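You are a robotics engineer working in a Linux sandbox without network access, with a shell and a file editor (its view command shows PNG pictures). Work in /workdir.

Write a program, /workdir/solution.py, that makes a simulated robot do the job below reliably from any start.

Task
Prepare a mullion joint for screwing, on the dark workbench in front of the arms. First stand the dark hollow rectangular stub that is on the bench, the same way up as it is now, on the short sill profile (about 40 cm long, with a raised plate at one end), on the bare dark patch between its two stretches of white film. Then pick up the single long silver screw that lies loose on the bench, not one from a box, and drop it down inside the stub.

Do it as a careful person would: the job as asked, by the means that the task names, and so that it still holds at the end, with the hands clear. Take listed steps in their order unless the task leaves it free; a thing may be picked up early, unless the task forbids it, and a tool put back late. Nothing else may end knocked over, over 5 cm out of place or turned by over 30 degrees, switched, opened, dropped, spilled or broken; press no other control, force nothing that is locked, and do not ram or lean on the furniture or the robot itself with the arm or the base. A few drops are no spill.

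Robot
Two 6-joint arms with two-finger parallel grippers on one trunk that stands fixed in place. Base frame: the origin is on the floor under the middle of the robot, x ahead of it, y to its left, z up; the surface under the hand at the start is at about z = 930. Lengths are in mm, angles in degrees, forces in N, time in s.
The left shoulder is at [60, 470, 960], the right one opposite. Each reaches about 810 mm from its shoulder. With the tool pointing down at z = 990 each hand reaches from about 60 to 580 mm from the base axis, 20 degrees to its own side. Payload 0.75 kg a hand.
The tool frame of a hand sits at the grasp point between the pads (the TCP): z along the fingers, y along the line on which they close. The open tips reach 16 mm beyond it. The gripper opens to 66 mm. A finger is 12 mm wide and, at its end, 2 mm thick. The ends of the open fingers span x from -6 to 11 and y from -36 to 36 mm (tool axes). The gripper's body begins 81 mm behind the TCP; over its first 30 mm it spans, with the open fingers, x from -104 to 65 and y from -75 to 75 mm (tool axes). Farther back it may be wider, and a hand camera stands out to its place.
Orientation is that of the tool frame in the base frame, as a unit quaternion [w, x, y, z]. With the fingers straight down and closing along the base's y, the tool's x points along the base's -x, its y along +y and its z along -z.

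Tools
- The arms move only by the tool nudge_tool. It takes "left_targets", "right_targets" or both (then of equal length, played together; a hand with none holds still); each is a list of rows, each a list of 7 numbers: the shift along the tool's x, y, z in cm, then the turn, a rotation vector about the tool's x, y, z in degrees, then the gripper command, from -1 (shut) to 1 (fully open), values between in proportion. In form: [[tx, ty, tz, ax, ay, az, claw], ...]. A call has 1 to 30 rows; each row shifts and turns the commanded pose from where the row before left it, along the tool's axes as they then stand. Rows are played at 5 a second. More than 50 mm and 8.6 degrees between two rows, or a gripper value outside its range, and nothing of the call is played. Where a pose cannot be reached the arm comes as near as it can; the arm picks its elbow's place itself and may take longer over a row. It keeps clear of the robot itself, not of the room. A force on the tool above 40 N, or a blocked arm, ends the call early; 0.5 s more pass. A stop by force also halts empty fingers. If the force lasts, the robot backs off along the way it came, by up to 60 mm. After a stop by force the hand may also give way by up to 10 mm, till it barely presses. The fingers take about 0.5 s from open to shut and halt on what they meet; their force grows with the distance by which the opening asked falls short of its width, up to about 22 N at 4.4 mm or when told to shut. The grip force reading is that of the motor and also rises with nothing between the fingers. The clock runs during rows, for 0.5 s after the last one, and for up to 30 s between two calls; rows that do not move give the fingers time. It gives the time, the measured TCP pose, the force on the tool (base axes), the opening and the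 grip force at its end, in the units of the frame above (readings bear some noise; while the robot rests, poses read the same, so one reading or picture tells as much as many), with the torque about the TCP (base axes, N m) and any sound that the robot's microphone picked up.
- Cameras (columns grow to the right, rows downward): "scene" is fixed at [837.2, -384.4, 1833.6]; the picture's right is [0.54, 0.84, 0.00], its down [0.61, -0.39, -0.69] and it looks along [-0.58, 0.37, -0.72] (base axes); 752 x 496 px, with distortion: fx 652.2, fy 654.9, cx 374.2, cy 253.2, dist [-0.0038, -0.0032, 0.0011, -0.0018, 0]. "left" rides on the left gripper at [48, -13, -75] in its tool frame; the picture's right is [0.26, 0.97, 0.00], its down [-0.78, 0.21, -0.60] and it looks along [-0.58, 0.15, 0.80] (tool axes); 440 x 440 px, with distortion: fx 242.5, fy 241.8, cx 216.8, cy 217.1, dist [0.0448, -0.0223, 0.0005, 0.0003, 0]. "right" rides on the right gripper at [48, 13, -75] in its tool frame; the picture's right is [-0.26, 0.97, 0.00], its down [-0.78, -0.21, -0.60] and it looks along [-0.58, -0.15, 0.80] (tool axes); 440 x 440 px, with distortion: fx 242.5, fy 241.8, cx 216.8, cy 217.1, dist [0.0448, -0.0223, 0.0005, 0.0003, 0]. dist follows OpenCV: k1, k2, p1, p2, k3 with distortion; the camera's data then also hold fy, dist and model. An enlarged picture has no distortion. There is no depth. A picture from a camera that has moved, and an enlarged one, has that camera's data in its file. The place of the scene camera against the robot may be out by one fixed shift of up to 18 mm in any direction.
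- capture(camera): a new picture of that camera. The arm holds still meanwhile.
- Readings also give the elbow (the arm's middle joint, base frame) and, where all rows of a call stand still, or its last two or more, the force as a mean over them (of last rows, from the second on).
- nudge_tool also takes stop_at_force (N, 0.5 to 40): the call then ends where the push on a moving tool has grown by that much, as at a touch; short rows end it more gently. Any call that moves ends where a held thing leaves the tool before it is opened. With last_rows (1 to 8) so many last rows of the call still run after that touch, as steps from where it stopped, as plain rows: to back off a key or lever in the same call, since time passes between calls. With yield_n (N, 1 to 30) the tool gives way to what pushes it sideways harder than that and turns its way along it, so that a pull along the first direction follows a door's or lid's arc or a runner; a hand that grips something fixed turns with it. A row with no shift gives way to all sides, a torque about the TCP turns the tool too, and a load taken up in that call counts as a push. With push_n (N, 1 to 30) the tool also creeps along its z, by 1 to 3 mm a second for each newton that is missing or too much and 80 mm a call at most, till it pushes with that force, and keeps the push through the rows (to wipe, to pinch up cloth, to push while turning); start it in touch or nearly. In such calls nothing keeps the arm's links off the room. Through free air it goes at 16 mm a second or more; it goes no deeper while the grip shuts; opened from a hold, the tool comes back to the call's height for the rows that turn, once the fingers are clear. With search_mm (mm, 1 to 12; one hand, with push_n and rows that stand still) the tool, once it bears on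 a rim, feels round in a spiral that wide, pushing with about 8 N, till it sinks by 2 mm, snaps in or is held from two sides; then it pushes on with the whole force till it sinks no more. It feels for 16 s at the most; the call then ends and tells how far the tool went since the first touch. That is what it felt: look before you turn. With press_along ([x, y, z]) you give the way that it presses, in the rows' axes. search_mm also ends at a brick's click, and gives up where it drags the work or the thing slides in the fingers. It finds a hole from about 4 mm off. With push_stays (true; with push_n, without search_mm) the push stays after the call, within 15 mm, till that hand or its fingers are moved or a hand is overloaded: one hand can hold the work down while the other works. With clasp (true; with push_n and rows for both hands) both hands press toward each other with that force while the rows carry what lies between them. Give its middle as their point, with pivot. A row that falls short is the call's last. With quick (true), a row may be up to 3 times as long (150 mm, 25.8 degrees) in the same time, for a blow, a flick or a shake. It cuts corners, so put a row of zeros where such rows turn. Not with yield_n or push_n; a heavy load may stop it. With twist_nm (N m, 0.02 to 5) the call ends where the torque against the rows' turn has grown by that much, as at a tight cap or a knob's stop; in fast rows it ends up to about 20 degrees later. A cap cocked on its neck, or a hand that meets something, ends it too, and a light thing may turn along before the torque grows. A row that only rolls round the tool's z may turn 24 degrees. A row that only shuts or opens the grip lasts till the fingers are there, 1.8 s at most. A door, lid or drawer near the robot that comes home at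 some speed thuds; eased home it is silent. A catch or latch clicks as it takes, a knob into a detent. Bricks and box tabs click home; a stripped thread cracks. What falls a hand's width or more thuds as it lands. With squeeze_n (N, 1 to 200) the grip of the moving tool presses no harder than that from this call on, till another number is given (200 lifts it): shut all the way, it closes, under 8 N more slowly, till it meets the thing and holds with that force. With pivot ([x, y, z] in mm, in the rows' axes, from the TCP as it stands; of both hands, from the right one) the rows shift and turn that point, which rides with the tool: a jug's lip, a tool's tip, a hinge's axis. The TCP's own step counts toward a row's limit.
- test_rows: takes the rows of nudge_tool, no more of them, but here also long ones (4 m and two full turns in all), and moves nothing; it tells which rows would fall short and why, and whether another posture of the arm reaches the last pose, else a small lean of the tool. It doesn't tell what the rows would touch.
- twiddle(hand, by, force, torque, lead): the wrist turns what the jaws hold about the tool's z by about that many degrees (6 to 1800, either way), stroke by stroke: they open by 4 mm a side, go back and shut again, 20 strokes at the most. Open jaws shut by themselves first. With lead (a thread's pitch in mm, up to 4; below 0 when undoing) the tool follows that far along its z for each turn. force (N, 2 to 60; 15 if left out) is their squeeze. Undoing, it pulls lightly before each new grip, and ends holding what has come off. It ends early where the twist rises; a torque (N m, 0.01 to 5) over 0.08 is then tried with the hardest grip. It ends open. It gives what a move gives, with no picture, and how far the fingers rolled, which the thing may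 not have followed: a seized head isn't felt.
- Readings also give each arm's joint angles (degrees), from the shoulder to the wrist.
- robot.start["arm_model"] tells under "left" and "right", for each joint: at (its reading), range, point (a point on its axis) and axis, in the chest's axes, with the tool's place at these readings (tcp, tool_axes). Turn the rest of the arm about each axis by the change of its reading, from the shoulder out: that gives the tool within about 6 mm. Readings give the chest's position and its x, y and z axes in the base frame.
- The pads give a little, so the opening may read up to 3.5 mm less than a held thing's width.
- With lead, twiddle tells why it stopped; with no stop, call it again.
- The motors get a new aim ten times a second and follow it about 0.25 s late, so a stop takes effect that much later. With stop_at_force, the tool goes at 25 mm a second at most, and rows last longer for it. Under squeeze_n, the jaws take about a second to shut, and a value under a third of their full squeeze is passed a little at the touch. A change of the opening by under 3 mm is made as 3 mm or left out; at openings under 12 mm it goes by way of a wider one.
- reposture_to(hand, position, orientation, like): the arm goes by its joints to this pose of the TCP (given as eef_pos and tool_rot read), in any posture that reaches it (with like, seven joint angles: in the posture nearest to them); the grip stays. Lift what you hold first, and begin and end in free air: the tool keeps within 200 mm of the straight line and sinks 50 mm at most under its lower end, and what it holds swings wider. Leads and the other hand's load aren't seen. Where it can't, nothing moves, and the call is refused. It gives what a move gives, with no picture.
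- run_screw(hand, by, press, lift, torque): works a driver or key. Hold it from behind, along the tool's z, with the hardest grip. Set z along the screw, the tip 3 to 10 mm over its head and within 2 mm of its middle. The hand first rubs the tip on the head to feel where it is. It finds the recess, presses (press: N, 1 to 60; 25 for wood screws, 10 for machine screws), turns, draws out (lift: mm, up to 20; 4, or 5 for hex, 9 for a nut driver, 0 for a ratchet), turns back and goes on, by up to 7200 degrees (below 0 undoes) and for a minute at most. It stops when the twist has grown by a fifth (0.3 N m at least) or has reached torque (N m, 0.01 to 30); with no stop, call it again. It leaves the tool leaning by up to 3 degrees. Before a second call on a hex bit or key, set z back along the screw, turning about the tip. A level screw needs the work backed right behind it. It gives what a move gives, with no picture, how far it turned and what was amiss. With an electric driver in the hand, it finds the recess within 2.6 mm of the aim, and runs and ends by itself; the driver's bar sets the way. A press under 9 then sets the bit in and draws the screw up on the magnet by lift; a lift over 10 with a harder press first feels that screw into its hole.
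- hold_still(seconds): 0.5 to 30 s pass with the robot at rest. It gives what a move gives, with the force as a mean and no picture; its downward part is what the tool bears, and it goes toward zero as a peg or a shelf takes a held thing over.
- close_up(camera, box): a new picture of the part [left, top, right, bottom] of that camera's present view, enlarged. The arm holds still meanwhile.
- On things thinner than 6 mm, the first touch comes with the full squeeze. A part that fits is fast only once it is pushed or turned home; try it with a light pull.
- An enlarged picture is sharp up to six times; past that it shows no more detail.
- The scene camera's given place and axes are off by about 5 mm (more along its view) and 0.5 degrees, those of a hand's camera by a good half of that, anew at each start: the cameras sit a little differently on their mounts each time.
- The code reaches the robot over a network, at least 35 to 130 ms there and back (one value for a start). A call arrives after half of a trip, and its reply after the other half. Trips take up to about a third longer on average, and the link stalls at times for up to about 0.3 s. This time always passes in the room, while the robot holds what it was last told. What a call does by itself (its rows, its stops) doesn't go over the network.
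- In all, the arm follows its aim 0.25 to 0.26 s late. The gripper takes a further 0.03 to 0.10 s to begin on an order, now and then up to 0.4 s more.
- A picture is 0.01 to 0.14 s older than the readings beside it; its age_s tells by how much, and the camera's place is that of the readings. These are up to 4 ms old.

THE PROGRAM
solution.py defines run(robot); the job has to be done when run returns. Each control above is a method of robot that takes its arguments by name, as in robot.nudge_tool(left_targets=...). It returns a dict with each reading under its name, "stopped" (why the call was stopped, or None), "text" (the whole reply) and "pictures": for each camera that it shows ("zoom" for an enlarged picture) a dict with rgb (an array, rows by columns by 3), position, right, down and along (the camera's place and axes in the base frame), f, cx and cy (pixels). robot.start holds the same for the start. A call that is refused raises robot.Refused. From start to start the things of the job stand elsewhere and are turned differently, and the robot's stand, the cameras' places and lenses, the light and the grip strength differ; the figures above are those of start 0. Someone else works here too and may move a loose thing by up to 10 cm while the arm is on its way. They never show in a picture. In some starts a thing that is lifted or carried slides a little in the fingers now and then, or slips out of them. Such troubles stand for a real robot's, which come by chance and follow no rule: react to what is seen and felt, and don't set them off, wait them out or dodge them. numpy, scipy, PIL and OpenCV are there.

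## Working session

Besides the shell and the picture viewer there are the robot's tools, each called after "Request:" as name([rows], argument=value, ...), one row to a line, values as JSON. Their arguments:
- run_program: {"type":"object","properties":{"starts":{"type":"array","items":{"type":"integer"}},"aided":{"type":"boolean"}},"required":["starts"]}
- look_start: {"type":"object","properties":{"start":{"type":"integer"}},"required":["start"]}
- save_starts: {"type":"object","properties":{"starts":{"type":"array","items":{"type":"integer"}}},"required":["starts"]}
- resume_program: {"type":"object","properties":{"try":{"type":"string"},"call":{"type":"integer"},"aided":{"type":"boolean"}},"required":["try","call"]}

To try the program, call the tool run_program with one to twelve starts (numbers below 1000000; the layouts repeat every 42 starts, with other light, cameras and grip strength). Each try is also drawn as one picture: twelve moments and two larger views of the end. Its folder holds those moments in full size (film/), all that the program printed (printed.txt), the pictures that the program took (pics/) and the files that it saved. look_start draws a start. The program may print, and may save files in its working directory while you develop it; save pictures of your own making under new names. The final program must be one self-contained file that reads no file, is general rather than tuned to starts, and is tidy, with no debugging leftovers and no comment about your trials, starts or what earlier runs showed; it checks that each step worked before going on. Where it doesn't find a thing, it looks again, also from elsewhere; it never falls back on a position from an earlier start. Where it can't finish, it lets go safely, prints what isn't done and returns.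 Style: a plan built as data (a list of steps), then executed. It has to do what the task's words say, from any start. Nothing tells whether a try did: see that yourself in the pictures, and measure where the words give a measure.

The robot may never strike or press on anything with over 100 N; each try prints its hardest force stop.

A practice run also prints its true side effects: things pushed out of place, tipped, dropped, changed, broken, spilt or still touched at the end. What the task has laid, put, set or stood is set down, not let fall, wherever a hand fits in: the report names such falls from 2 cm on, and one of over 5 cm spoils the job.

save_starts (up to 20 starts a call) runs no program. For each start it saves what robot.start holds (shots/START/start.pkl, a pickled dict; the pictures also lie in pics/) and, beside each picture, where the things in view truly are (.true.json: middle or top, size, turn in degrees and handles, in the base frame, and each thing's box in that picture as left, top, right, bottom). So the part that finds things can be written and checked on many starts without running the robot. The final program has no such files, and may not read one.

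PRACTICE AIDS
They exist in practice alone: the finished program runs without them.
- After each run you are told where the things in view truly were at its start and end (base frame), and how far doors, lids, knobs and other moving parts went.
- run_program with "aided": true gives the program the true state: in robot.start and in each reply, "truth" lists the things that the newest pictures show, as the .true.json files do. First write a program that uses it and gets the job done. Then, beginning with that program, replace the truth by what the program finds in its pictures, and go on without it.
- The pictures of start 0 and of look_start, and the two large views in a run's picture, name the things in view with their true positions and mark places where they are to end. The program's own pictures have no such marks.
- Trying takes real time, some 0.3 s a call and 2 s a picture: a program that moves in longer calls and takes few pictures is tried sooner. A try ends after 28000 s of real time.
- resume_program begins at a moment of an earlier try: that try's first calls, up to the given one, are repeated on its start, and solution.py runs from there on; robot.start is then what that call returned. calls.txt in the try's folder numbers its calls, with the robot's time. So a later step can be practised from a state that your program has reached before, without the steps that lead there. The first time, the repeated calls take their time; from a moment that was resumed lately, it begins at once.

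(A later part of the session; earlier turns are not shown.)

Request:
run_program(starts=[1022,1023,1024,1025,1026,1027,1028,1029,1030,1031])

```text
start 1022: the program ran to its end; ended at 171 s after 85 calls; force stops 0; side effects: none; picture: runs/035_start1022/film.png
truly, at the start (base frame, mm): grey mullion stub middle [331.0, -11.0, 955.0], turned -109.0 degrees; sill profile top top [600.0, 90.0, 975.0], turned 180.0 degrees; long screw middle [479.0, -98.0, 934.0], turned 106.0 degrees; grey mullion stub bore top [332.0, -7.0, 930.0], turned -109.0 degrees; sill end channel middle [598.0, 203.0, 959.0], slid to 9.0 (shut 0.0, open 20.0); short sill profile middle [600.0, 0.0, 952.0], turned 180.0 degrees; grey air screwdriver spindle middle [635.0, -219.0, 951.0], turned to 0.0 degrees (shut 0.0, open 360.0)
truly, at the end (base frame, mm): grey mullion stub middle [606.0, 104.0, 1000.0], turned -6.0 degrees; sill profile top top [600.0, 90.0, 975.0], turned 180.0 degrees; long screw middle [609.0, 100.0, 978.0], turned 161.0 degrees; scrap tin middle [610.0, -480.0, 960.0], turned 180.0 degrees; grey air screwdriver direction switch middle [610.0, -340.0, 953.0], slid to 0.0 (shut 0.0, open 12.0); hand screwdriver middle [695.0, 499.0, 945.0], turned -12.0 degrees; black-topped battery middle [624.0, -624.0, 953.0], turned -95.0 degrees; grey air screwdriver middle [723.0, -309.0, 947.0], turned 90.0 degrees; second connector screw middle [680.0, 350.0, 959.0], turned to 1800.0 degrees (shut 0.0, open 1800.0); second connector near cheek middle [680.0, 368.0, 947.0], slid to 3.2 (shut 0.0, open 3.0)
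truly, parts that move: sill end channel slides from 0 (shut) to 20 (open) mm: 9 at the start, 9 to 9 on the way, 9 at the end; grey air screwdriver spindle turns from 0 (shut) to 360 (open) degrees: 0 at the start, 0 to 0 on the way, 0 at the end; second connector screw turns from 0 (shut) to 1800 (open) degrees: 1800 at the start, 1800 to 1800 on the way, 1800 at the end; second connector near cheek slides from 0 (shut) to 3 (open) mm: 3.2 at the start, 3.2 to 3.2 on the way, 3.2 at the end; second connector far cheek slides from 0 (shut) to 3 (open) mm: 3.2 at the start, 3.2 to 3.2 on the way, 3.2 at the end; grey air screwdriver direction switch slides from 0 (shut) to 12 (open) mm: 0 at the start, 0 to 0 on the way, 0 at the end; grey air screwdriver trigger slides from 0 (shut) to 6 (open) mm: -0 at the start, -0 to -0 on the way, -0 at the end; second connector screw shank slides from 0 (shut) to 4 (open) mm: 4 at the start, 4 to 4 on the way, 4 at the end
Done: find the sill and the stub
Done: have the stub the right way up
Done: stand the stub on the bare patch
Done: find the screw
Done: drop the screw into the stub
Done: see the screw lie inside the stub
Done: take the hands clear

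start 1023: the program ran to its end; ended at 119 s after 70 calls; force stops 0; side effects: none; picture: runs/035_start1023/film.png
truly, at the start (base frame, mm): grey mullion stub middle [474.0, 124.0, 955.0], turned 163.0 degrees; sill profile top top [650.0, 140.0, 975.0], turned 180.0 degrees; long screw middle [509.0, -62.0, 934.0], turned 88.0 degrees; grey mullion stub bore top [478.0, 123.0, 930.0], turned 163.0 degrees; scrap tin middle [660.0, -430.0, 960.0], turned -180.0 degrees; sill end channel middle [648.0, 254.0, 959.0], slid to 9.0 (shut 0.0, open 20.0); aluminium scrap middle [660.0, -449.0, 939.0], turned -90.0 degrees; aluminium scrap middle [660.0, -430.0, 939.0], turned -90.0 degrees; black-topped battery middle [675.0, -573.0, 953.0], turned -95.0 degrees; short sill profile middle [650.0, 50.0, 952.0], turned 180.0 degrees
truly, at the end (base frame, mm): grey mullion stub middle [651.0, 153.0, 1000.0], turned 175.0 degrees; sill profile top top [650.0, 140.0, 975.0], turned 180.0 degrees; long screw middle [652.0, 153.0, 979.0], turned 175.0 degrees; grey mullion stub bore top [655.0, 153.0, 975.0], turned 175.0 degrees; scrap tin middle [660.0, -430.0, 960.0], turned -180.0 degrees; aluminium scrap middle [660.0, -449.0, 939.0], turned -90.0 degrees; aluminium scrap middle [660.0, -430.0, 939.0], turned -90.0 degrees; black-topped battery middle [675.0, -573.0, 953.0], turned -95.0 degrees
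truly, parts that move: sill end channel slides from 0 (shut) to 20 (open) mm: 9 at the start, 9 to 9 on the way, 9 at the end; second connector far cheek slides from 0 (shut) to 3 (open) mm: 3.2 at the start, 3.2 to 3.2 on the way, 3.2 at the end; second connector screw turns from 0 (shut) to 1800 (open) degrees: 1800 at the start, 1800 to 1800 on the way, 1800 at the end; second connector near cheek slides from 0 (shut) to 3 (open) mm: 3.2 at the start, 3.2 to 3.2 on the way, 3.2 at the end; grey air screwdriver spindle turns from 0 (shut) to 360 (open) degrees: 0 at the start, 0 to 0 on the way, 0 at the end; grey air screwdriver direction switch slides from 0 (shut) to 12 (open) mm: 0 at the start, 0 to 0 on the way, 0 at the end; grey air screwdriver trigger slides from 0 (shut) to 6 (open) mm: -0 at the start, -0 to -0 on the way, -0 at the end
Done: find the sill and the stub
Done: have the stub the right way up
Done: stand the stub on the bare patch
Done: find the screw
Done: drop the screw into the stub
Done: see the screw lie inside the stub
Done: take the hands clear

start 1024: the program ran to its end; ended at 99 s after 68 calls; force stops 0; side effects: none; picture: runs/035_start1024/film.png
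truly, at the start (base frame, mm): grey mullion stub middle [387.0, 315.0, 955.0], turned -162.0 degrees; sill profile top top [550.0, 240.0, 975.0], turned 180.0 degrees; long screw middle [453.0, 48.0, 934.0], turned 119.0 degrees; grey mullion stub bore top [391.0, 316.0, 930.0], turned -162.0 degrees; sill end channel middle [548.0, 354.0, 959.0], slid to 9.0 (shut 0.0, open 20.0); black-topped battery middle [575.0, -473.0, 953.0], turned -95.0 degrees; second connector screw middle [630.0, 500.0, 959.0], turned to 1800.0 degrees (shut 0.0, open 1800.0); scrap tin middle [560.0, -330.0, 960.0], turned -180.0 degrees; second connector far cheek middle [630.0, 481.0, 947.0], slid to 3.2 (shut 0.0, open 3.0); second connector near cheek middle [630.0, 519.0, 947.0], slid to 3.2 (shut 0.0, open 3.0); mullion connector middle [630.0, 500.0, 945.0], turned 180.0 degrees; hand screwdriver middle [645.0, 649.0, 945.0], turned -12.0 degrees; battery charger plug middle [690.0, -637.0, 1060.0], turned -180.0 degrees; grey air screwdriver direction switch middle [560.0, -190.0, 953.0], slid to 0.0 (shut 0.0, open 12.0); short sill profile middle [550.0, 150.0, 952.0], turned 180.0 degrees
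truly, at the end (base frame, mm): grey mullion stub middle [546.0, 257.0, 1000.0], turned -180.0 degrees; sill profile top top [550.0, 240.0, 975.0], turned -180.0 degrees; long screw middle [551.0, 257.0, 979.0], turned -180.0 degrees; grey mullion stub bore top [550.0, 257.0, 975.0], turned -180.0 degrees; black-topped battery middle [575.0, -473.0, 953.0], turned -95.0 degrees; sill end channel middle [548.0, 354.0, 959.0], slid to 9.0 (shut 0.0, open 20.0); scrap tin middle [560.0, -330.0, 960.0], turned -180.0 degrees; second connector screw middle [630.0, 500.0, 959.0], turned to 1800.0 degrees (shut 0.0, open 1800.0); second connector far cheek middle [630.0, 481.0, 947.0], slid to 3.2 (shut 0.0, open 3.0); second connector near cheek middle [630.0, 519.0, 947.0], slid to 3.2 (shut 0.0, open 3.0); mullion connector middle [630.0, 500.0, 945.0], turned 180.0 degrees; hand screwdriver middle [645.0, 649.0, 945.0], turned -12.0 degrees; battery charger plug middle [690.0, -637.0, 1060.0], turned -180.0 degrees; grey air screwdriver direction switch middle [560.0, -190.0, 953.0], slid to 0.0 (shut 0.0, open 12.0)
truly, parts that move: sill end channel slides from 0 (shut) to 20 (open) mm: 9 at the start, 9 to 9 on the way, 9 at the end; second connector screw turns from 0 (shut) to 1800 (open) degrees: 1800 at the start, 1800 to 1800 on the way, 1800 at the end; second connector far cheek slides from 0 (shut) to 3 (open) mm: 3.2 at the start, 3.2 to 3.2 on the way, 3.2 at the end; second connector near cheek slides from 0 (shut) to 3 (open) mm: 3.2 at the start, 3.2 to 3.2 on the way, 3.2 at the end; grey air screwdriver direction switch slides from 0 (shut) to 12 (open) mm: 0 at the start, 0 to 0 on the way, 0 at the end; grey air screwdriver spindle turns from 0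 (shut) to 360 (open) degrees: 0 at the start, 0 to 0 on the way, 0 at the end; grey air screwdriver trigger slides from 0 (shut) to 6 (open) mm: -0 at the start, -0 to -0 on the way, -0 at the end; spray bottle trigger turns from 0 (shut) to 20 (open) degrees: -0 at the start, -0 to -0 on the way, -0 at the end
Done: find the sill and the stub
Done: have the stub the right way up
Done: stand the stub on the bare patch
Done: find the screw
Done: drop the screw into the stub
Done: see the screw lie inside the stub
Done: take the hands clear

start 1025: the program ran to its end; ended at 180 s after 106 calls; force stops 0; side effects: none; picture: runs/035_start1025/film.png
truly, at the start (base frame, mm): grey mullion stub middle [366.0, 138.0, 955.0], turned 132.0 degrees; sill profile top top [550.0, 240.0, 975.0], turned 180.0 degrees; long screw middle [446.0, 28.0, 934.0], turned 104.0 degrees; grey mullion stub bore top [369.0, 135.0, 930.0], turned 132.0 degrees; sill end channel middle [548.0, 354.0, 959.0], slid to 9.0 (shut 0.0, open 20.0); black-topped battery middle [575.0, -473.0, 953.0], turned -95.0 degrees; short sill profile middle [550.0, 150.0, 952.0], turned 180.0 degrees; scrap tin middle [560.0, -330.0, 960.0], turned -180.0 degrees; front sill screw middle [550.0, 50.0, 964.0], turned 180.0 degrees; rear sill screw middle [550.0, -10.0, 964.0], turned 180.0 degrees; battery charger plug middle [690.0, -637.0, 1060.0], turned -180.0 degrees; grey air screwdriver direction switch middle [560.0, -190.0, 953.0], slid to 0.0 (shut 0.0, open 12.0); second connector far cheek middle [630.0, 481.0, 947.0], slid to 3.2 (shut 0.0, open 3.0); second connector screw middle [630.0, 500.0, 959.0], turned to 1800.0 degrees (shut 0.0, open 1800.0); mullion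 connector middle [630.0, 500.0, 945.0], turned 180.0 degrees
truly, at the end (base frame, mm): grey mullion stub middle [552.0, 254.0, 1000.0], turned 180.0 degrees; sill profile top top [550.0, 240.0, 975.0], turned 180.0 degrees; long screw middle [554.0, 253.0, 979.0], turned 180.0 degrees; grey mullion stub bore top [556.0, 254.0, 975.0], turned 180.0 degrees; black-topped battery middle [575.0, -473.0, 953.0], turned -95.0 degrees; sill end channel middle [548.0, 354.0, 959.0], slid to 9.0 (shut 0.0, open 20.0); scrap tin middle [560.0, -330.0, 960.0], turned -180.0 degrees; second connector screw middle [630.0, 500.0, 959.0], turned to 1800.0 degrees (shut 0.0, open 1800.0); second connector far cheek middle [630.0, 481.0, 947.0], slid to 3.2 (shut 0.0, open 3.0); second connector near cheek middle [630.0, 519.0, 947.0], slid to 3.2 (shut 0.0, open 3.0); mullion connector middle [630.0, 500.0, 945.0], turned 180.0 degrees; hand screwdriver middle [645.0, 649.0, 945.0], turned -12.0 degrees; battery charger plug middle [690.0, -637.0, 1060.0], turned -180.0 degrees; grey air screwdriver direction switch middle [560.0, -190.0, 953.0], slid to 0.0 (shut 0.0, open 12.0)
truly, parts that move: sill end channel slides from 0 (shut) to 20 (open) mm: 9 at the start, 9 to 9 on the way, 9 at the end; grey air screwdriver direction switch slides from 0 (shut) to 12 (open) mm: 0 at the start, 0 to 0 on the way, 0 at the end; second connector far cheek slides from 0 (shut) to 3 (open) mm: 3.2 at the start, 3.2 to 3.2 on the way, 3.2 at the end; second connector screw turns from 0 (shut) to 1800 (open) degrees: 1800 at the start, 1800 to 1800 on the way, 1800 at the end; second connector near cheek slides from 0 (shut) to 3 (open) mm: 3.2 at the start, 3.2 to 3.2 on the way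, 3.2 at the end; grey air screwdriver spindle turns from 0 (shut) to 360 (open) degrees: 0 at the start, 0 to 0 on the way, 0 at the end; grey air screwdriver trigger slides from 0 (shut) to 6 (open) mm: -0 at the start, -0 to -0 on the way, -0 at the end; spray bottle trigger turns from 0 (shut) to 20 (open) degrees: -0 at the start, -0 to -0 on the way, -0 at the end
Trying to stand the stub on the bare patch: stopped in row 12 (left hand): the held thing left the tool; the commanded pose is now the measured one
Done: find the sill and the stub
Done: have the stub the right way up
Done: stand the stub on the bare patch
Done: find the screw
Done: drop the screw into the stub
Done: see the screw lie inside the stub
Done: take the hands clear

start 1026: the program ran to its end; ended at 228 s after 131 calls; force stops 0; side effects: none; picture: runs/035_start1026/film.png
truly, at the start (base frame, mm): grey mullion stub middle [398.0, 120.0, 955.0], turned 163.0 degrees; sill profile top top [600.0, 90.0, 975.0], turned 180.0 degrees; long screw middle [491.0, -96.0, 934.0], turned 40.0 degrees; grey mullion stub bore top [402.0, 119.0, 930.0], turned 163.0 degrees; front sill screw middle [600.0, -100.0, 964.0], turned 180.0 degrees; sill end channel middle [598.0, 204.0, 959.0], slid to 9.0 (shut 0.0, open 20.0); short sill profile middle [600.0, 0.0, 952.0], turned 180.0 degrees; grey air screwdriver spindle middle [635.0, -219.0, 951.0], turned to 0.0 degrees (shut 0.0, open 360.0)
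truly, at the end (base frame, mm): grey mullion stub middle [599.0, 109.0, 1000.0], turned 175.0 degrees; sill profile top top [600.0, 90.0, 975.0], turned 180.0 degrees; long screw middle [613.0, 105.0, 979.0], turned 160.0 degrees; grey mullion stub bore top [603.0, 109.0, 975.0], turned 175.0 degrees; scrap tin middle [610.0, -480.0, 960.0], turned -180.0 degrees; grey air screwdriver direction switch middle [610.0, -340.0, 953.0], slid to 0.0 (shut 0.0, open 12.0); hand screwdriver middle [695.0, 499.0, 945.0], turned -12.0 degrees; black-topped battery middle [625.0, -623.0, 953.0], turned -95.0 degrees; second connector screw middle [680.0, 350.0, 959.0], turned to 1800.0 degrees (shut 0.0, open 1800.0); second connector near cheek middle [680.0, 369.0, 947.0], slid to 3.2 (shut 0.0, open 3.0); sill end channel middle [598.0, 204.0, 959.0], slid to 9.0 (shut 0.0, open 20.0)
truly, parts that move: sill end channel slides from 0 (shut) to 20 (open) mm: 9 at the start, 9 to 9 on the way, 9 at the end; grey air screwdriver spindle turns from 0 (shut) to 360 (open) degrees: 0 at the start, 0 to 0 on the way, 0 at the end; second connector screw turns from 0 (shut) to 1800 (open) degrees: 1800 at the start, 1800 to 1800 on the way, 1800 at the end; second connector near cheek slides from 0 (shut) to 3 (open) mm: 3.2 at the start, 3.2 to 3.2 on the way, 3.2 at the end; grey air screwdriver direction switch slides from 0 (shut) to 12 (open) mm: 0 at the start, 0 to 0 on the way, 0 at the end; grey air screwdriver trigger slides from 0 (shut) to 6 (open) mm: -0 at the start, -0 to -0 on the way, -0 at the end; second connector far cheek slides from 0 (shut) to 3 (open) mm: 3.2 at the start, 3.2 to 3.2 on the way, 3.2 at the end; spray bottle trigger turns from 0 (shut) to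 20 (open) degrees: -0 at the start, -0 to -0 on the way, -0 at the end
Trying to drop the screw into the stub: no hand can take the screw to its goal from where it is
Done: find the sill and the stub
Done: have the stub the right way up
Done: stand the stub on the bare patch
Done: find the screw
Done: drop the screw into the stub
Done: see the screw lie inside the stub
Done: take the hands clear

start 1027: the program ran to its end; ended at 187 s after 92 calls; force stops 0; side effects: none; picture: runs/035_start1027/film.png
truly, at the start (base frame, mm): grey mullion stub middle [379.0, 24.0, 955.0], turned -116.0 degrees; sill profile top top [600.0, -10.0, 975.0], turned 180.0 degrees; long screw middle [464.0, -181.0, 934.0], turned -63.0 degrees; grey mullion stub bore top [381.0, 28.0, 930.0], turned -116.0 degrees; sill end channel middle [598.0, 104.0, 959.0], slid to 9.0 (shut 0.0, open 20.0); front sill screw middle [600.0, -200.0, 964.0], turned 180.0 degrees; short sill profile middle [600.0, -100.0, 952.0], turned 180.0 degrees; rear sill screw middle [600.0, -260.0, 964.0], turned 180.0 degrees
truly, at the end (base frame, mm): grey mullion stub middle [603.0, 4.0, 1000.0], turned -15.0 degrees; long screw middle [615.0, 11.0, 979.0], turned -175.0 degrees; grey mullion stub bore top [599.0, 5.0, 975.0], turned -15.0 degrees; grey air screwdriver direction switch middle [610.0, -440.0, 953.0], slid to 0.0 (shut 0.0, open 12.0); scrap tin middle [610.0, -580.0, 960.0], turned -180.0 degrees; rear sill screw middle [600.0, -260.0, 964.0], turned 180.0 degrees; grey air screwdriver middle [723.0, -409.0, 947.0], turned 90.0 degrees; grey air screwdriver spindle middle [635.0, -319.0, 951.0], turned to 0.0 degrees (shut 0.0, open 360.0); grey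 air screwdriver trigger middle [674.0, -406.0, 950.0], slid to -0.0 (shut 0.0, open 6.0)
truly, parts that move: sill end channel slides from 0 (shut) to 20 (open) mm: 9 at the start, 9 to 9 on the way, 9 at the end; grey air screwdriver direction switch slides from 0 (shut) to 12 (open) mm: 0 at the start, 0 to 0 on the way, 0 at the end; grey air screwdriver spindle turns from 0 (shut) to 360 (open) degrees: 0 at the start, 0 to 0 on the way, 0 at the end; grey air screwdriver trigger slides from 0 (shut) to 6 (open) mm: -0 at the start, -0 to -0 on the way, -0 at the end; second connector far cheek slides from 0 (shut) to 3 (open) mm: 3.2 at the start, 3.2 to 3.2 on the way, 3.2 at the end; second connector screw turns from 0 (shut) to 1800 (open) degrees: 1800 at the start, 1800 to 1800 on the way, 1800 at the end; second connector near cheek slides from 0 (shut) to 3 (open) mm: 3.2 at the start, 3.2 to 3.2 on the way, 3.2 at the end; spray bottle trigger turns from 0 (shut) to 20 (open) degrees: -0 at the start, -0 to -0 on the way, -0 at the end
Done: find the sill and the stub
Done: have the stub the right way up
Done: stand the stub on the bare patch
Done: find the screw
Done: drop the screw into the stub
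Done: see the screw lie inside the stub
Done: take the hands clear

start 1028: the program ran to its end; ended at 128 s after 73 calls; force stops 0; side effects: none; picture: runs/035_start1028/film.png
truly, at the start (base frame, mm): grey mullion stub middle [421.0, 157.0, 955.0], turned -111.0 degrees; sill profile top top [600.0, 90.0, 975.0], turned 180.0 degrees; long screw middle [486.0, -105.0, 934.0], turned -80.0 degrees; grey mullion stub bore top [422.0, 161.0, 930.0], turned -111.0 degrees; sill end channel middle [598.0, 204.0, 959.0], slid to 9.0 (shut 0.0, open 20.0); scrap tin middle [610.0, -480.0, 960.0], turned -180.0 degrees; aluminium scrap middle [610.0, -480.0, 939.0], turned -90.0 degrees; aluminium scrap middle [610.0, -499.0, 939.0], turned -90.0 degrees; grey air screwdriver direction switch middle [610.0, -340.0, 953.0], slid to 0.0 (shut 0.0, open 12.0); black-topped battery middle [625.0, -623.0, 953.0], turned -95.0 degrees; short sill profile middle [600.0, 0.0, 952.0], turned 180.0 degrees; grey air screwdriver middle [723.0, -309.0, 947.0], turned 90.0 degrees
truly, at the end (base frame, mm): grey mullion stub middle [604.0, 102.0, 1000.0], turned -5.0 degrees; sill profile top top [600.0, 90.0, 975.0], turned 180.0 degrees; long screw middle [597.0, 103.0, 979.0], turned -5.0 degrees; grey mullion stub bore top [600.0, 103.0, 975.0], turned -5.0 degrees; scrap tin middle [610.0, -480.0, 960.0], turned -180.0 degrees; aluminium scrap middle [610.0, -480.0, 939.0], turned -90.0 degrees; aluminium scrap middle [610.0, -499.0, 939.0], turned -90.0 degrees; grey air screwdriver direction switch middle [610.0, -340.0, 953.0], slid to 0.0 (shut 0.0, open 12.0); black-topped battery middle [625.0, -623.0, 953.0], turned -95.0 degrees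; grey air screwdriver middle [723.0, -309.0, 947.0], turned 90.0 degrees; sill end channel middle [598.0, 204.0, 959.0], slid to 9.0 (shut 0.0, open 20.0)
truly, parts that move: sill end channel slides from 0 (shut) to 20 (open) mm: 9 at the start, 9 to 9 on the way, 9 at the end; grey air screwdriver direction switch slides from 0 (shut) to 12 (open) mm: 0 at the start, 0 to 0 on the way, 0 at the end; second connector far cheek slides from 0 (shut) to 3 (open) mm: 3.2 at the start, 3.2 to 3.2 on the way, 3.2 at the end; second connector screw turns from 0 (shut) to 1800 (open) degrees: 1800 at the start, 1800 to 1800 on the way, 1800 at the end; second connector near cheek slides from 0 (shut) to 3 (open) mm: 3.2 at the start, 3.2 to 3.2 on the way, 3.2 at the end; grey air screwdriver spindle turns from 0 (shut) to 360 (open) degrees: 0 at the start, 0 to 0 on the way, 0 at the end; grey air screwdriver trigger slides from 0 (shut) to 6 (open) mm: -0 at the start, -0 to -0 on the way, -0 at the end
Done: find the sill and the stub
Done: have the stub the right way up
Done: stand the stub on the bare patch
Done: find the screw
Done: drop the screw into the stub
Done: see the screw lie inside the stub
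Done: take the hands clear

start 1029: the program ran to its end; ended at 127 s after 80 calls; force stops 0; side effects: none; picture: runs/035_start1029/film.png
truly, at the start (base frame, mm): grey mullion stub middle [305.0, 109.0, 955.0], turned -105.0 degrees; sill profile top top [550.0, 240.0, 975.0], turned 180.0 degrees; long screw middle [439.0, 44.0, 934.0], turned 180.0 degrees; grey mullion stub bore top [306.0, 113.0, 930.0], turned -105.0 degrees; black-topped battery middle [575.0, -473.0, 953.0], turned -95.0 degrees; short sill profile middle [550.0, 150.0, 952.0], turned 180.0 degrees; scrap tin middle [560.0, -330.0, 960.0], turned -180.0 degrees; aluminium scrap middle [560.0, -349.0, 939.0], turned -90.0 degrees; sill end channel middle [548.0, 354.0, 959.0], slid to 9.0 (shut 0.0, open 20.0); front sill screw middle [550.0, 50.0, 964.0], turned 180.0 degrees; rear sill screw middle [550.0, -10.0, 964.0], turned 180.0 degrees; battery charger plug middle [690.0, -637.0, 1060.0], turned -180.0 degrees; grey air screwdriver direction switch middle [560.0, -190.0, 953.0], slid to 0.0 (shut 0.0, open 12.0)
truly, at the end (base frame, mm): grey mullion stub middle [543.0, 259.0, 1000.0], turned 0.0 degrees; sill profile top top [550.0, 240.0, 975.0], turned 180.0 degrees; long screw middle [543.0, 258.0, 979.0], turned 180.0 degrees; grey mullion stub bore top [539.0, 259.0, 975.0], turned 0.0 degrees; black-topped battery middle [575.0, -473.0, 953.0], turned -95.0 degrees; sill end channel middle [548.0, 354.0, 959.0], slid to 9.0 (shut 0.0, open 20.0); scrap tin middle [560.0, -330.0, 960.0], turned -180.0 degrees; aluminium scrap middle [560.0, -349.0, 939.0], turned -90.0 degrees; second connector screw middle [630.0, 500.0, 959.0],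 turned to 1800.0 degrees (shut 0.0, open 1800.0); second connector far cheek middle [630.0, 481.0, 947.0], slid to 3.2 (shut 0.0, open 3.0); second connector near cheek middle [630.0, 519.0, 947.0], slid to 3.2 (shut 0.0, open 3.0); mullion connector middle [630.0, 500.0, 945.0], turned 180.0 degrees; hand screwdriver middle [645.0, 649.0, 945.0], turned -12.0 degrees; battery charger plug middle [690.0, -637.0, 1060.0], turned -180.0 degrees; grey air screwdriver direction switch middle [560.0, -190.0, 953.0], slid to 0.0 (shut 0.0, open 12.0)
truly, parts that move: sill end channel slides from 0 (shut) to 20 (open) mm: 9 at the start, 9 to 9 on the way, 9 at the end; grey air screwdriver direction switch slides from 0 (shut) to 12 (open) mm: 0 at the start, 0 to 0 on the way, 0 at the end; second connector far cheek slides from 0 (shut) to 3 (open) mm: 3.2 at the start, 3.2 to 3.2 on the way, 3.2 at the end; grey air screwdriver spindle turns from 0 (shut) to 360 (open) degrees: 0 at the start, 0 to 0 on the way, 0 at the end; grey air screwdriver trigger slides from 0 (shut) to 6 (open) mm: -0 at the start, -0 to -0 on the way, -0 at the end; spray bottle trigger turns from 0 (shut) to 20 (open) degrees: -0 at the start, -0 to -0 on the way, -0 at the end; second connector screw turns from 0 (shut) to 1800 (open) degrees: 1800 at the start, 1800 to 1800 on the way, 1800 at the end; second connector near cheek slides from 0 (shut) to 3 (open) mm: 3.2 at the start, 3.2 to 3.2 on the way, 3.2 at the end
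Trying to stand the stub on the bare patch: stopped in row 5 (left hand): the held thing left the tool; the commanded pose is now the measured one
Done: find the sill and the stub
Done: have the stub the right way up
Done: stand the stub on the bare patch
Done: find the screw
Done: drop the screw into the stub
Done: see the screw lie inside the stub
Done: take the hands clear

start 1030: the program ran to its end; ended at 180 s after 101 calls; force stops 0; side effects: none; picture: runs/035_start1030/film.png
truly, at the start (base frame, mm): grey mullion stub middle [285.0, 89.0, 955.0], turned -71.0 degrees; sill profile top top [550.0, 140.0, 975.0], turned 180.0 degrees; long screw middle [428.0, -60.0, 934.0], turned -40.0 degrees; grey mullion stub bore top [284.0, 93.0, 930.0], turned -71.0 degrees; scrap tin middle [560.0, -430.0, 960.0], turned -180.0 degrees; black-topped battery middle [575.0, -573.0, 953.0], turned -95.0 degrees; sill end channel middle [548.0, 254.0, 959.0], slid to 9.0 (shut 0.0, open 20.0); short sill profile middle [550.0, 50.0, 952.0], turned 180.0 degrees; grey air screwdriver direction switch middle [560.0, -290.0, 953.0], slid to 0.0 (shut 0.0, open 12.0); front sill screw middle [550.0, -50.0, 964.0], turned 180.0 degrees; grey air screwdriver middle [673.0, -259.0, 947.0], turned 90.0 degrees; rear sill screw middle [550.0, -110.0, 964.0], turned 180.0 degrees; grey air screwdriver trigger middle [624.0, -256.0, 950.0], slid to -0.0 (shut 0.0, open 6.0)
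truly, at the end (base frame, mm): grey mullion stub middle [549.0, 154.0, 1000.0], turned 0.0 degrees; sill profile top top [550.0, 140.0, 975.0], turned 180.0 degrees; long screw middle [542.0, 153.0, 979.0], turned 0.0 degrees; grey mullion stub bore top [545.0, 154.0, 975.0], turned 0.0 degrees; scrap tin middle [560.0, -430.0, 960.0], turned -180.0 degrees; black-topped battery middle [575.0, -573.0, 953.0], turned -95.0 degrees; hand screwdriver middle [645.0, 549.0, 945.0], turned -12.0 degrees; grey air screwdriver direction switch middle [560.0, -290.0, 953.0], slid to 0.0 (shut 0.0, open 12.0); sill end channel middle [548.0, 254.0, 959.0], slid to 9.0 (shut 0.0, open 20.0); second connector screw middle [630.0, 400.0, 959.0], turned to 1800.0 degrees (shut 0.0, open 1800.0); second connector near cheek middle [630.0, 419.0, 947.0], slid to 3.2 (shut 0.0, open 3.0); mullion connector middle [630.0, 400.0, 945.0], turned 180.0 degrees; second connector far cheek middle [630.0, 381.0, 947.0], slid to 3.2 (shut 0.0, open 3.0); grey air screwdriver middle [673.0, -259.0, 947.0], turned 90.0 degrees
truly, parts that move: sill end channel slides from 0 (shut) to 20 (open) mm: 9 at the start, 9 to 9 on the way, 9 at the end; grey air screwdriver direction switch slides from 0 (shut) to 12 (open) mm: 0 at the start, 0 to 0 on the way, 0 at the end; grey air screwdriver trigger slides from 0 (shut) to 6 (open) mm: -0 at the start, -0 to -0 on the way, -0 at the end; second connector screw turns from 0 (shut) to 1800 (open) degrees: 1800 at the start, 1800 to 1800 on the way, 1800 at the end; second connector near cheek slides from 0 (shut) to 3 (open) mm: 3.2 at the start, 3.2 to 3.2 on the way, 3.2 at the end; second connector far cheek slides from 0 (shut) to 3 (open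) mm: 3.2 at the start, 3.2 to 3.2 on the way, 3.2 at the end; grey air screwdriver spindle turns from 0 (shut) to 360 (open) degrees: 0 at the start, 0 to 0 on the way, 0 at the end
Trying to drop the screw into the stub: stopped in row 23 (left hand): the held thing left the tool; the commanded pose is now the measured one
Done: find the sill and the stub
Done: have the stub the right way up
Done: stand the stub on the bare patch
Done: find the screw
Done: drop the screw into the stub
Done: see the screw lie inside the stub
Done: take the hands clear

start 1031: the program ran to its end; ended at 132 s after 79 calls; force stops 0; side effects: none; picture: runs/035_start1031/film.png
truly, at the start (base frame, mm): grey mullion stub middle [438.0, 307.0, 955.0], turned 97.0 degrees; sill profile top top [550.0, 240.0, 975.0], turned 180.0 degrees; long screw middle [446.0, 67.0, 934.0], turned 32.0 degrees; grey mullion stub bore top [439.0, 303.0, 930.0], turned 97.0 degrees; black-topped battery middle [575.0, -473.0, 953.0], turned -95.0 degrees; sill end channel middle [548.0, 354.0, 959.0], slid to 9.0 (shut 0.0, open 20.0); scrap tin middle [560.0, -330.0, 960.0], turned -180.0 degrees; short sill profile middle [550.0, 150.0, 952.0], turned 180.0 degrees; battery charger plug middle [690.0, -637.0, 1060.0], turned -180.0 degrees; grey air screwdriver direction switch middle [560.0, -190.0, 953.0], slid to 0.0 (shut 0.0, open 12.0)
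truly, at the end (base frame, mm): grey mullion stub middle [549.0, 255.0, 1000.0], turned 0.0 degrees; sill profile top top [550.0, 240.0, 975.0], turned 180.0 degrees; long screw middle [544.0, 255.0, 979.0], turned 0.0 degrees; grey mullion stub bore top [545.0, 255.0, 975.0], turned 0.0 degrees; black-topped battery middle [575.0, -473.0, 953.0], turned -95.0 degrees; sill end channel middle [548.0, 354.0, 959.0], slid to 9.0 (shut 0.0, open 20.0); scrap tin middle [560.0, -330.0, 960.0], turned -180.0 degrees; second connector screw middle [630.0, 500.0, 959.0], turned to 1800.0 degrees (shut 0.0, open 1800.0); second connector far cheek middle [630.0, 481.0, 947.0], slid to 3.2 (shut 0.0, open 3.0); second connector near cheek middle [630.0, 519.0, 947.0], slid to 3.2 (shut 0.0, open 3.0); mullion connector middle [630.0, 500.0, 945.0], turned 180.0 degrees; hand screwdriver middle [645.0, 649.0, 945.0], turned -12.0 degrees; battery charger plug middle [690.0, -637.0, 1060.0], turned -180.0 degrees; grey air screwdriver direction switch middle [560.0, -190.0, 953.0], slid to 0.0 (shut 0.0, open 12.0)
truly, parts that move: sill end channel slides from 0 (shut) to 20 (open) mm: 9 at the start, 9 to 9 on the way, 9 at the end; grey air screwdriver direction switch slides from 0 (shut) to 12 (open) mm: 0 at the start, 0 to 0 on the way, 0 at the end; second connector screw turns from 0 (shut) to 1800 (open) degrees: 1800 at the start, 1800 to 1800 on the way, 1800 at the end; second connector far cheek slides from 0 (shut) to 3 (open) mm: 3.2 at the start, 3.2 to 3.2 on the way, 3.2 at the end; second connector near cheek slides from 0 (shut) to 3 (open) mm: 3.2 at the start, 3.2 to 3.2 on the way, 3.2 at the end; grey air screwdriver spindle turns from 0 (shut) to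 360 (open) degrees: 0 at the start, 0 to 0 on the way, 0 at the end; grey air screwdriver trigger slides from 0 (shut) to 6 (open) mm: -0 at the start, -0 to -0 on the way, -0 at the end; spray bottle trigger turns from 0 (shut) to 20 (open) degrees: -0 at the start, -0 to -0 on the way, -0 at the end
Done: find the sill and the stub
Done: have the stub the right way up
Done: stand the stub on the bare patch
Done: find the screw
Done: drop the screw into the stub
Done: see the screw lie inside the stub
Done: take the hands clear
```

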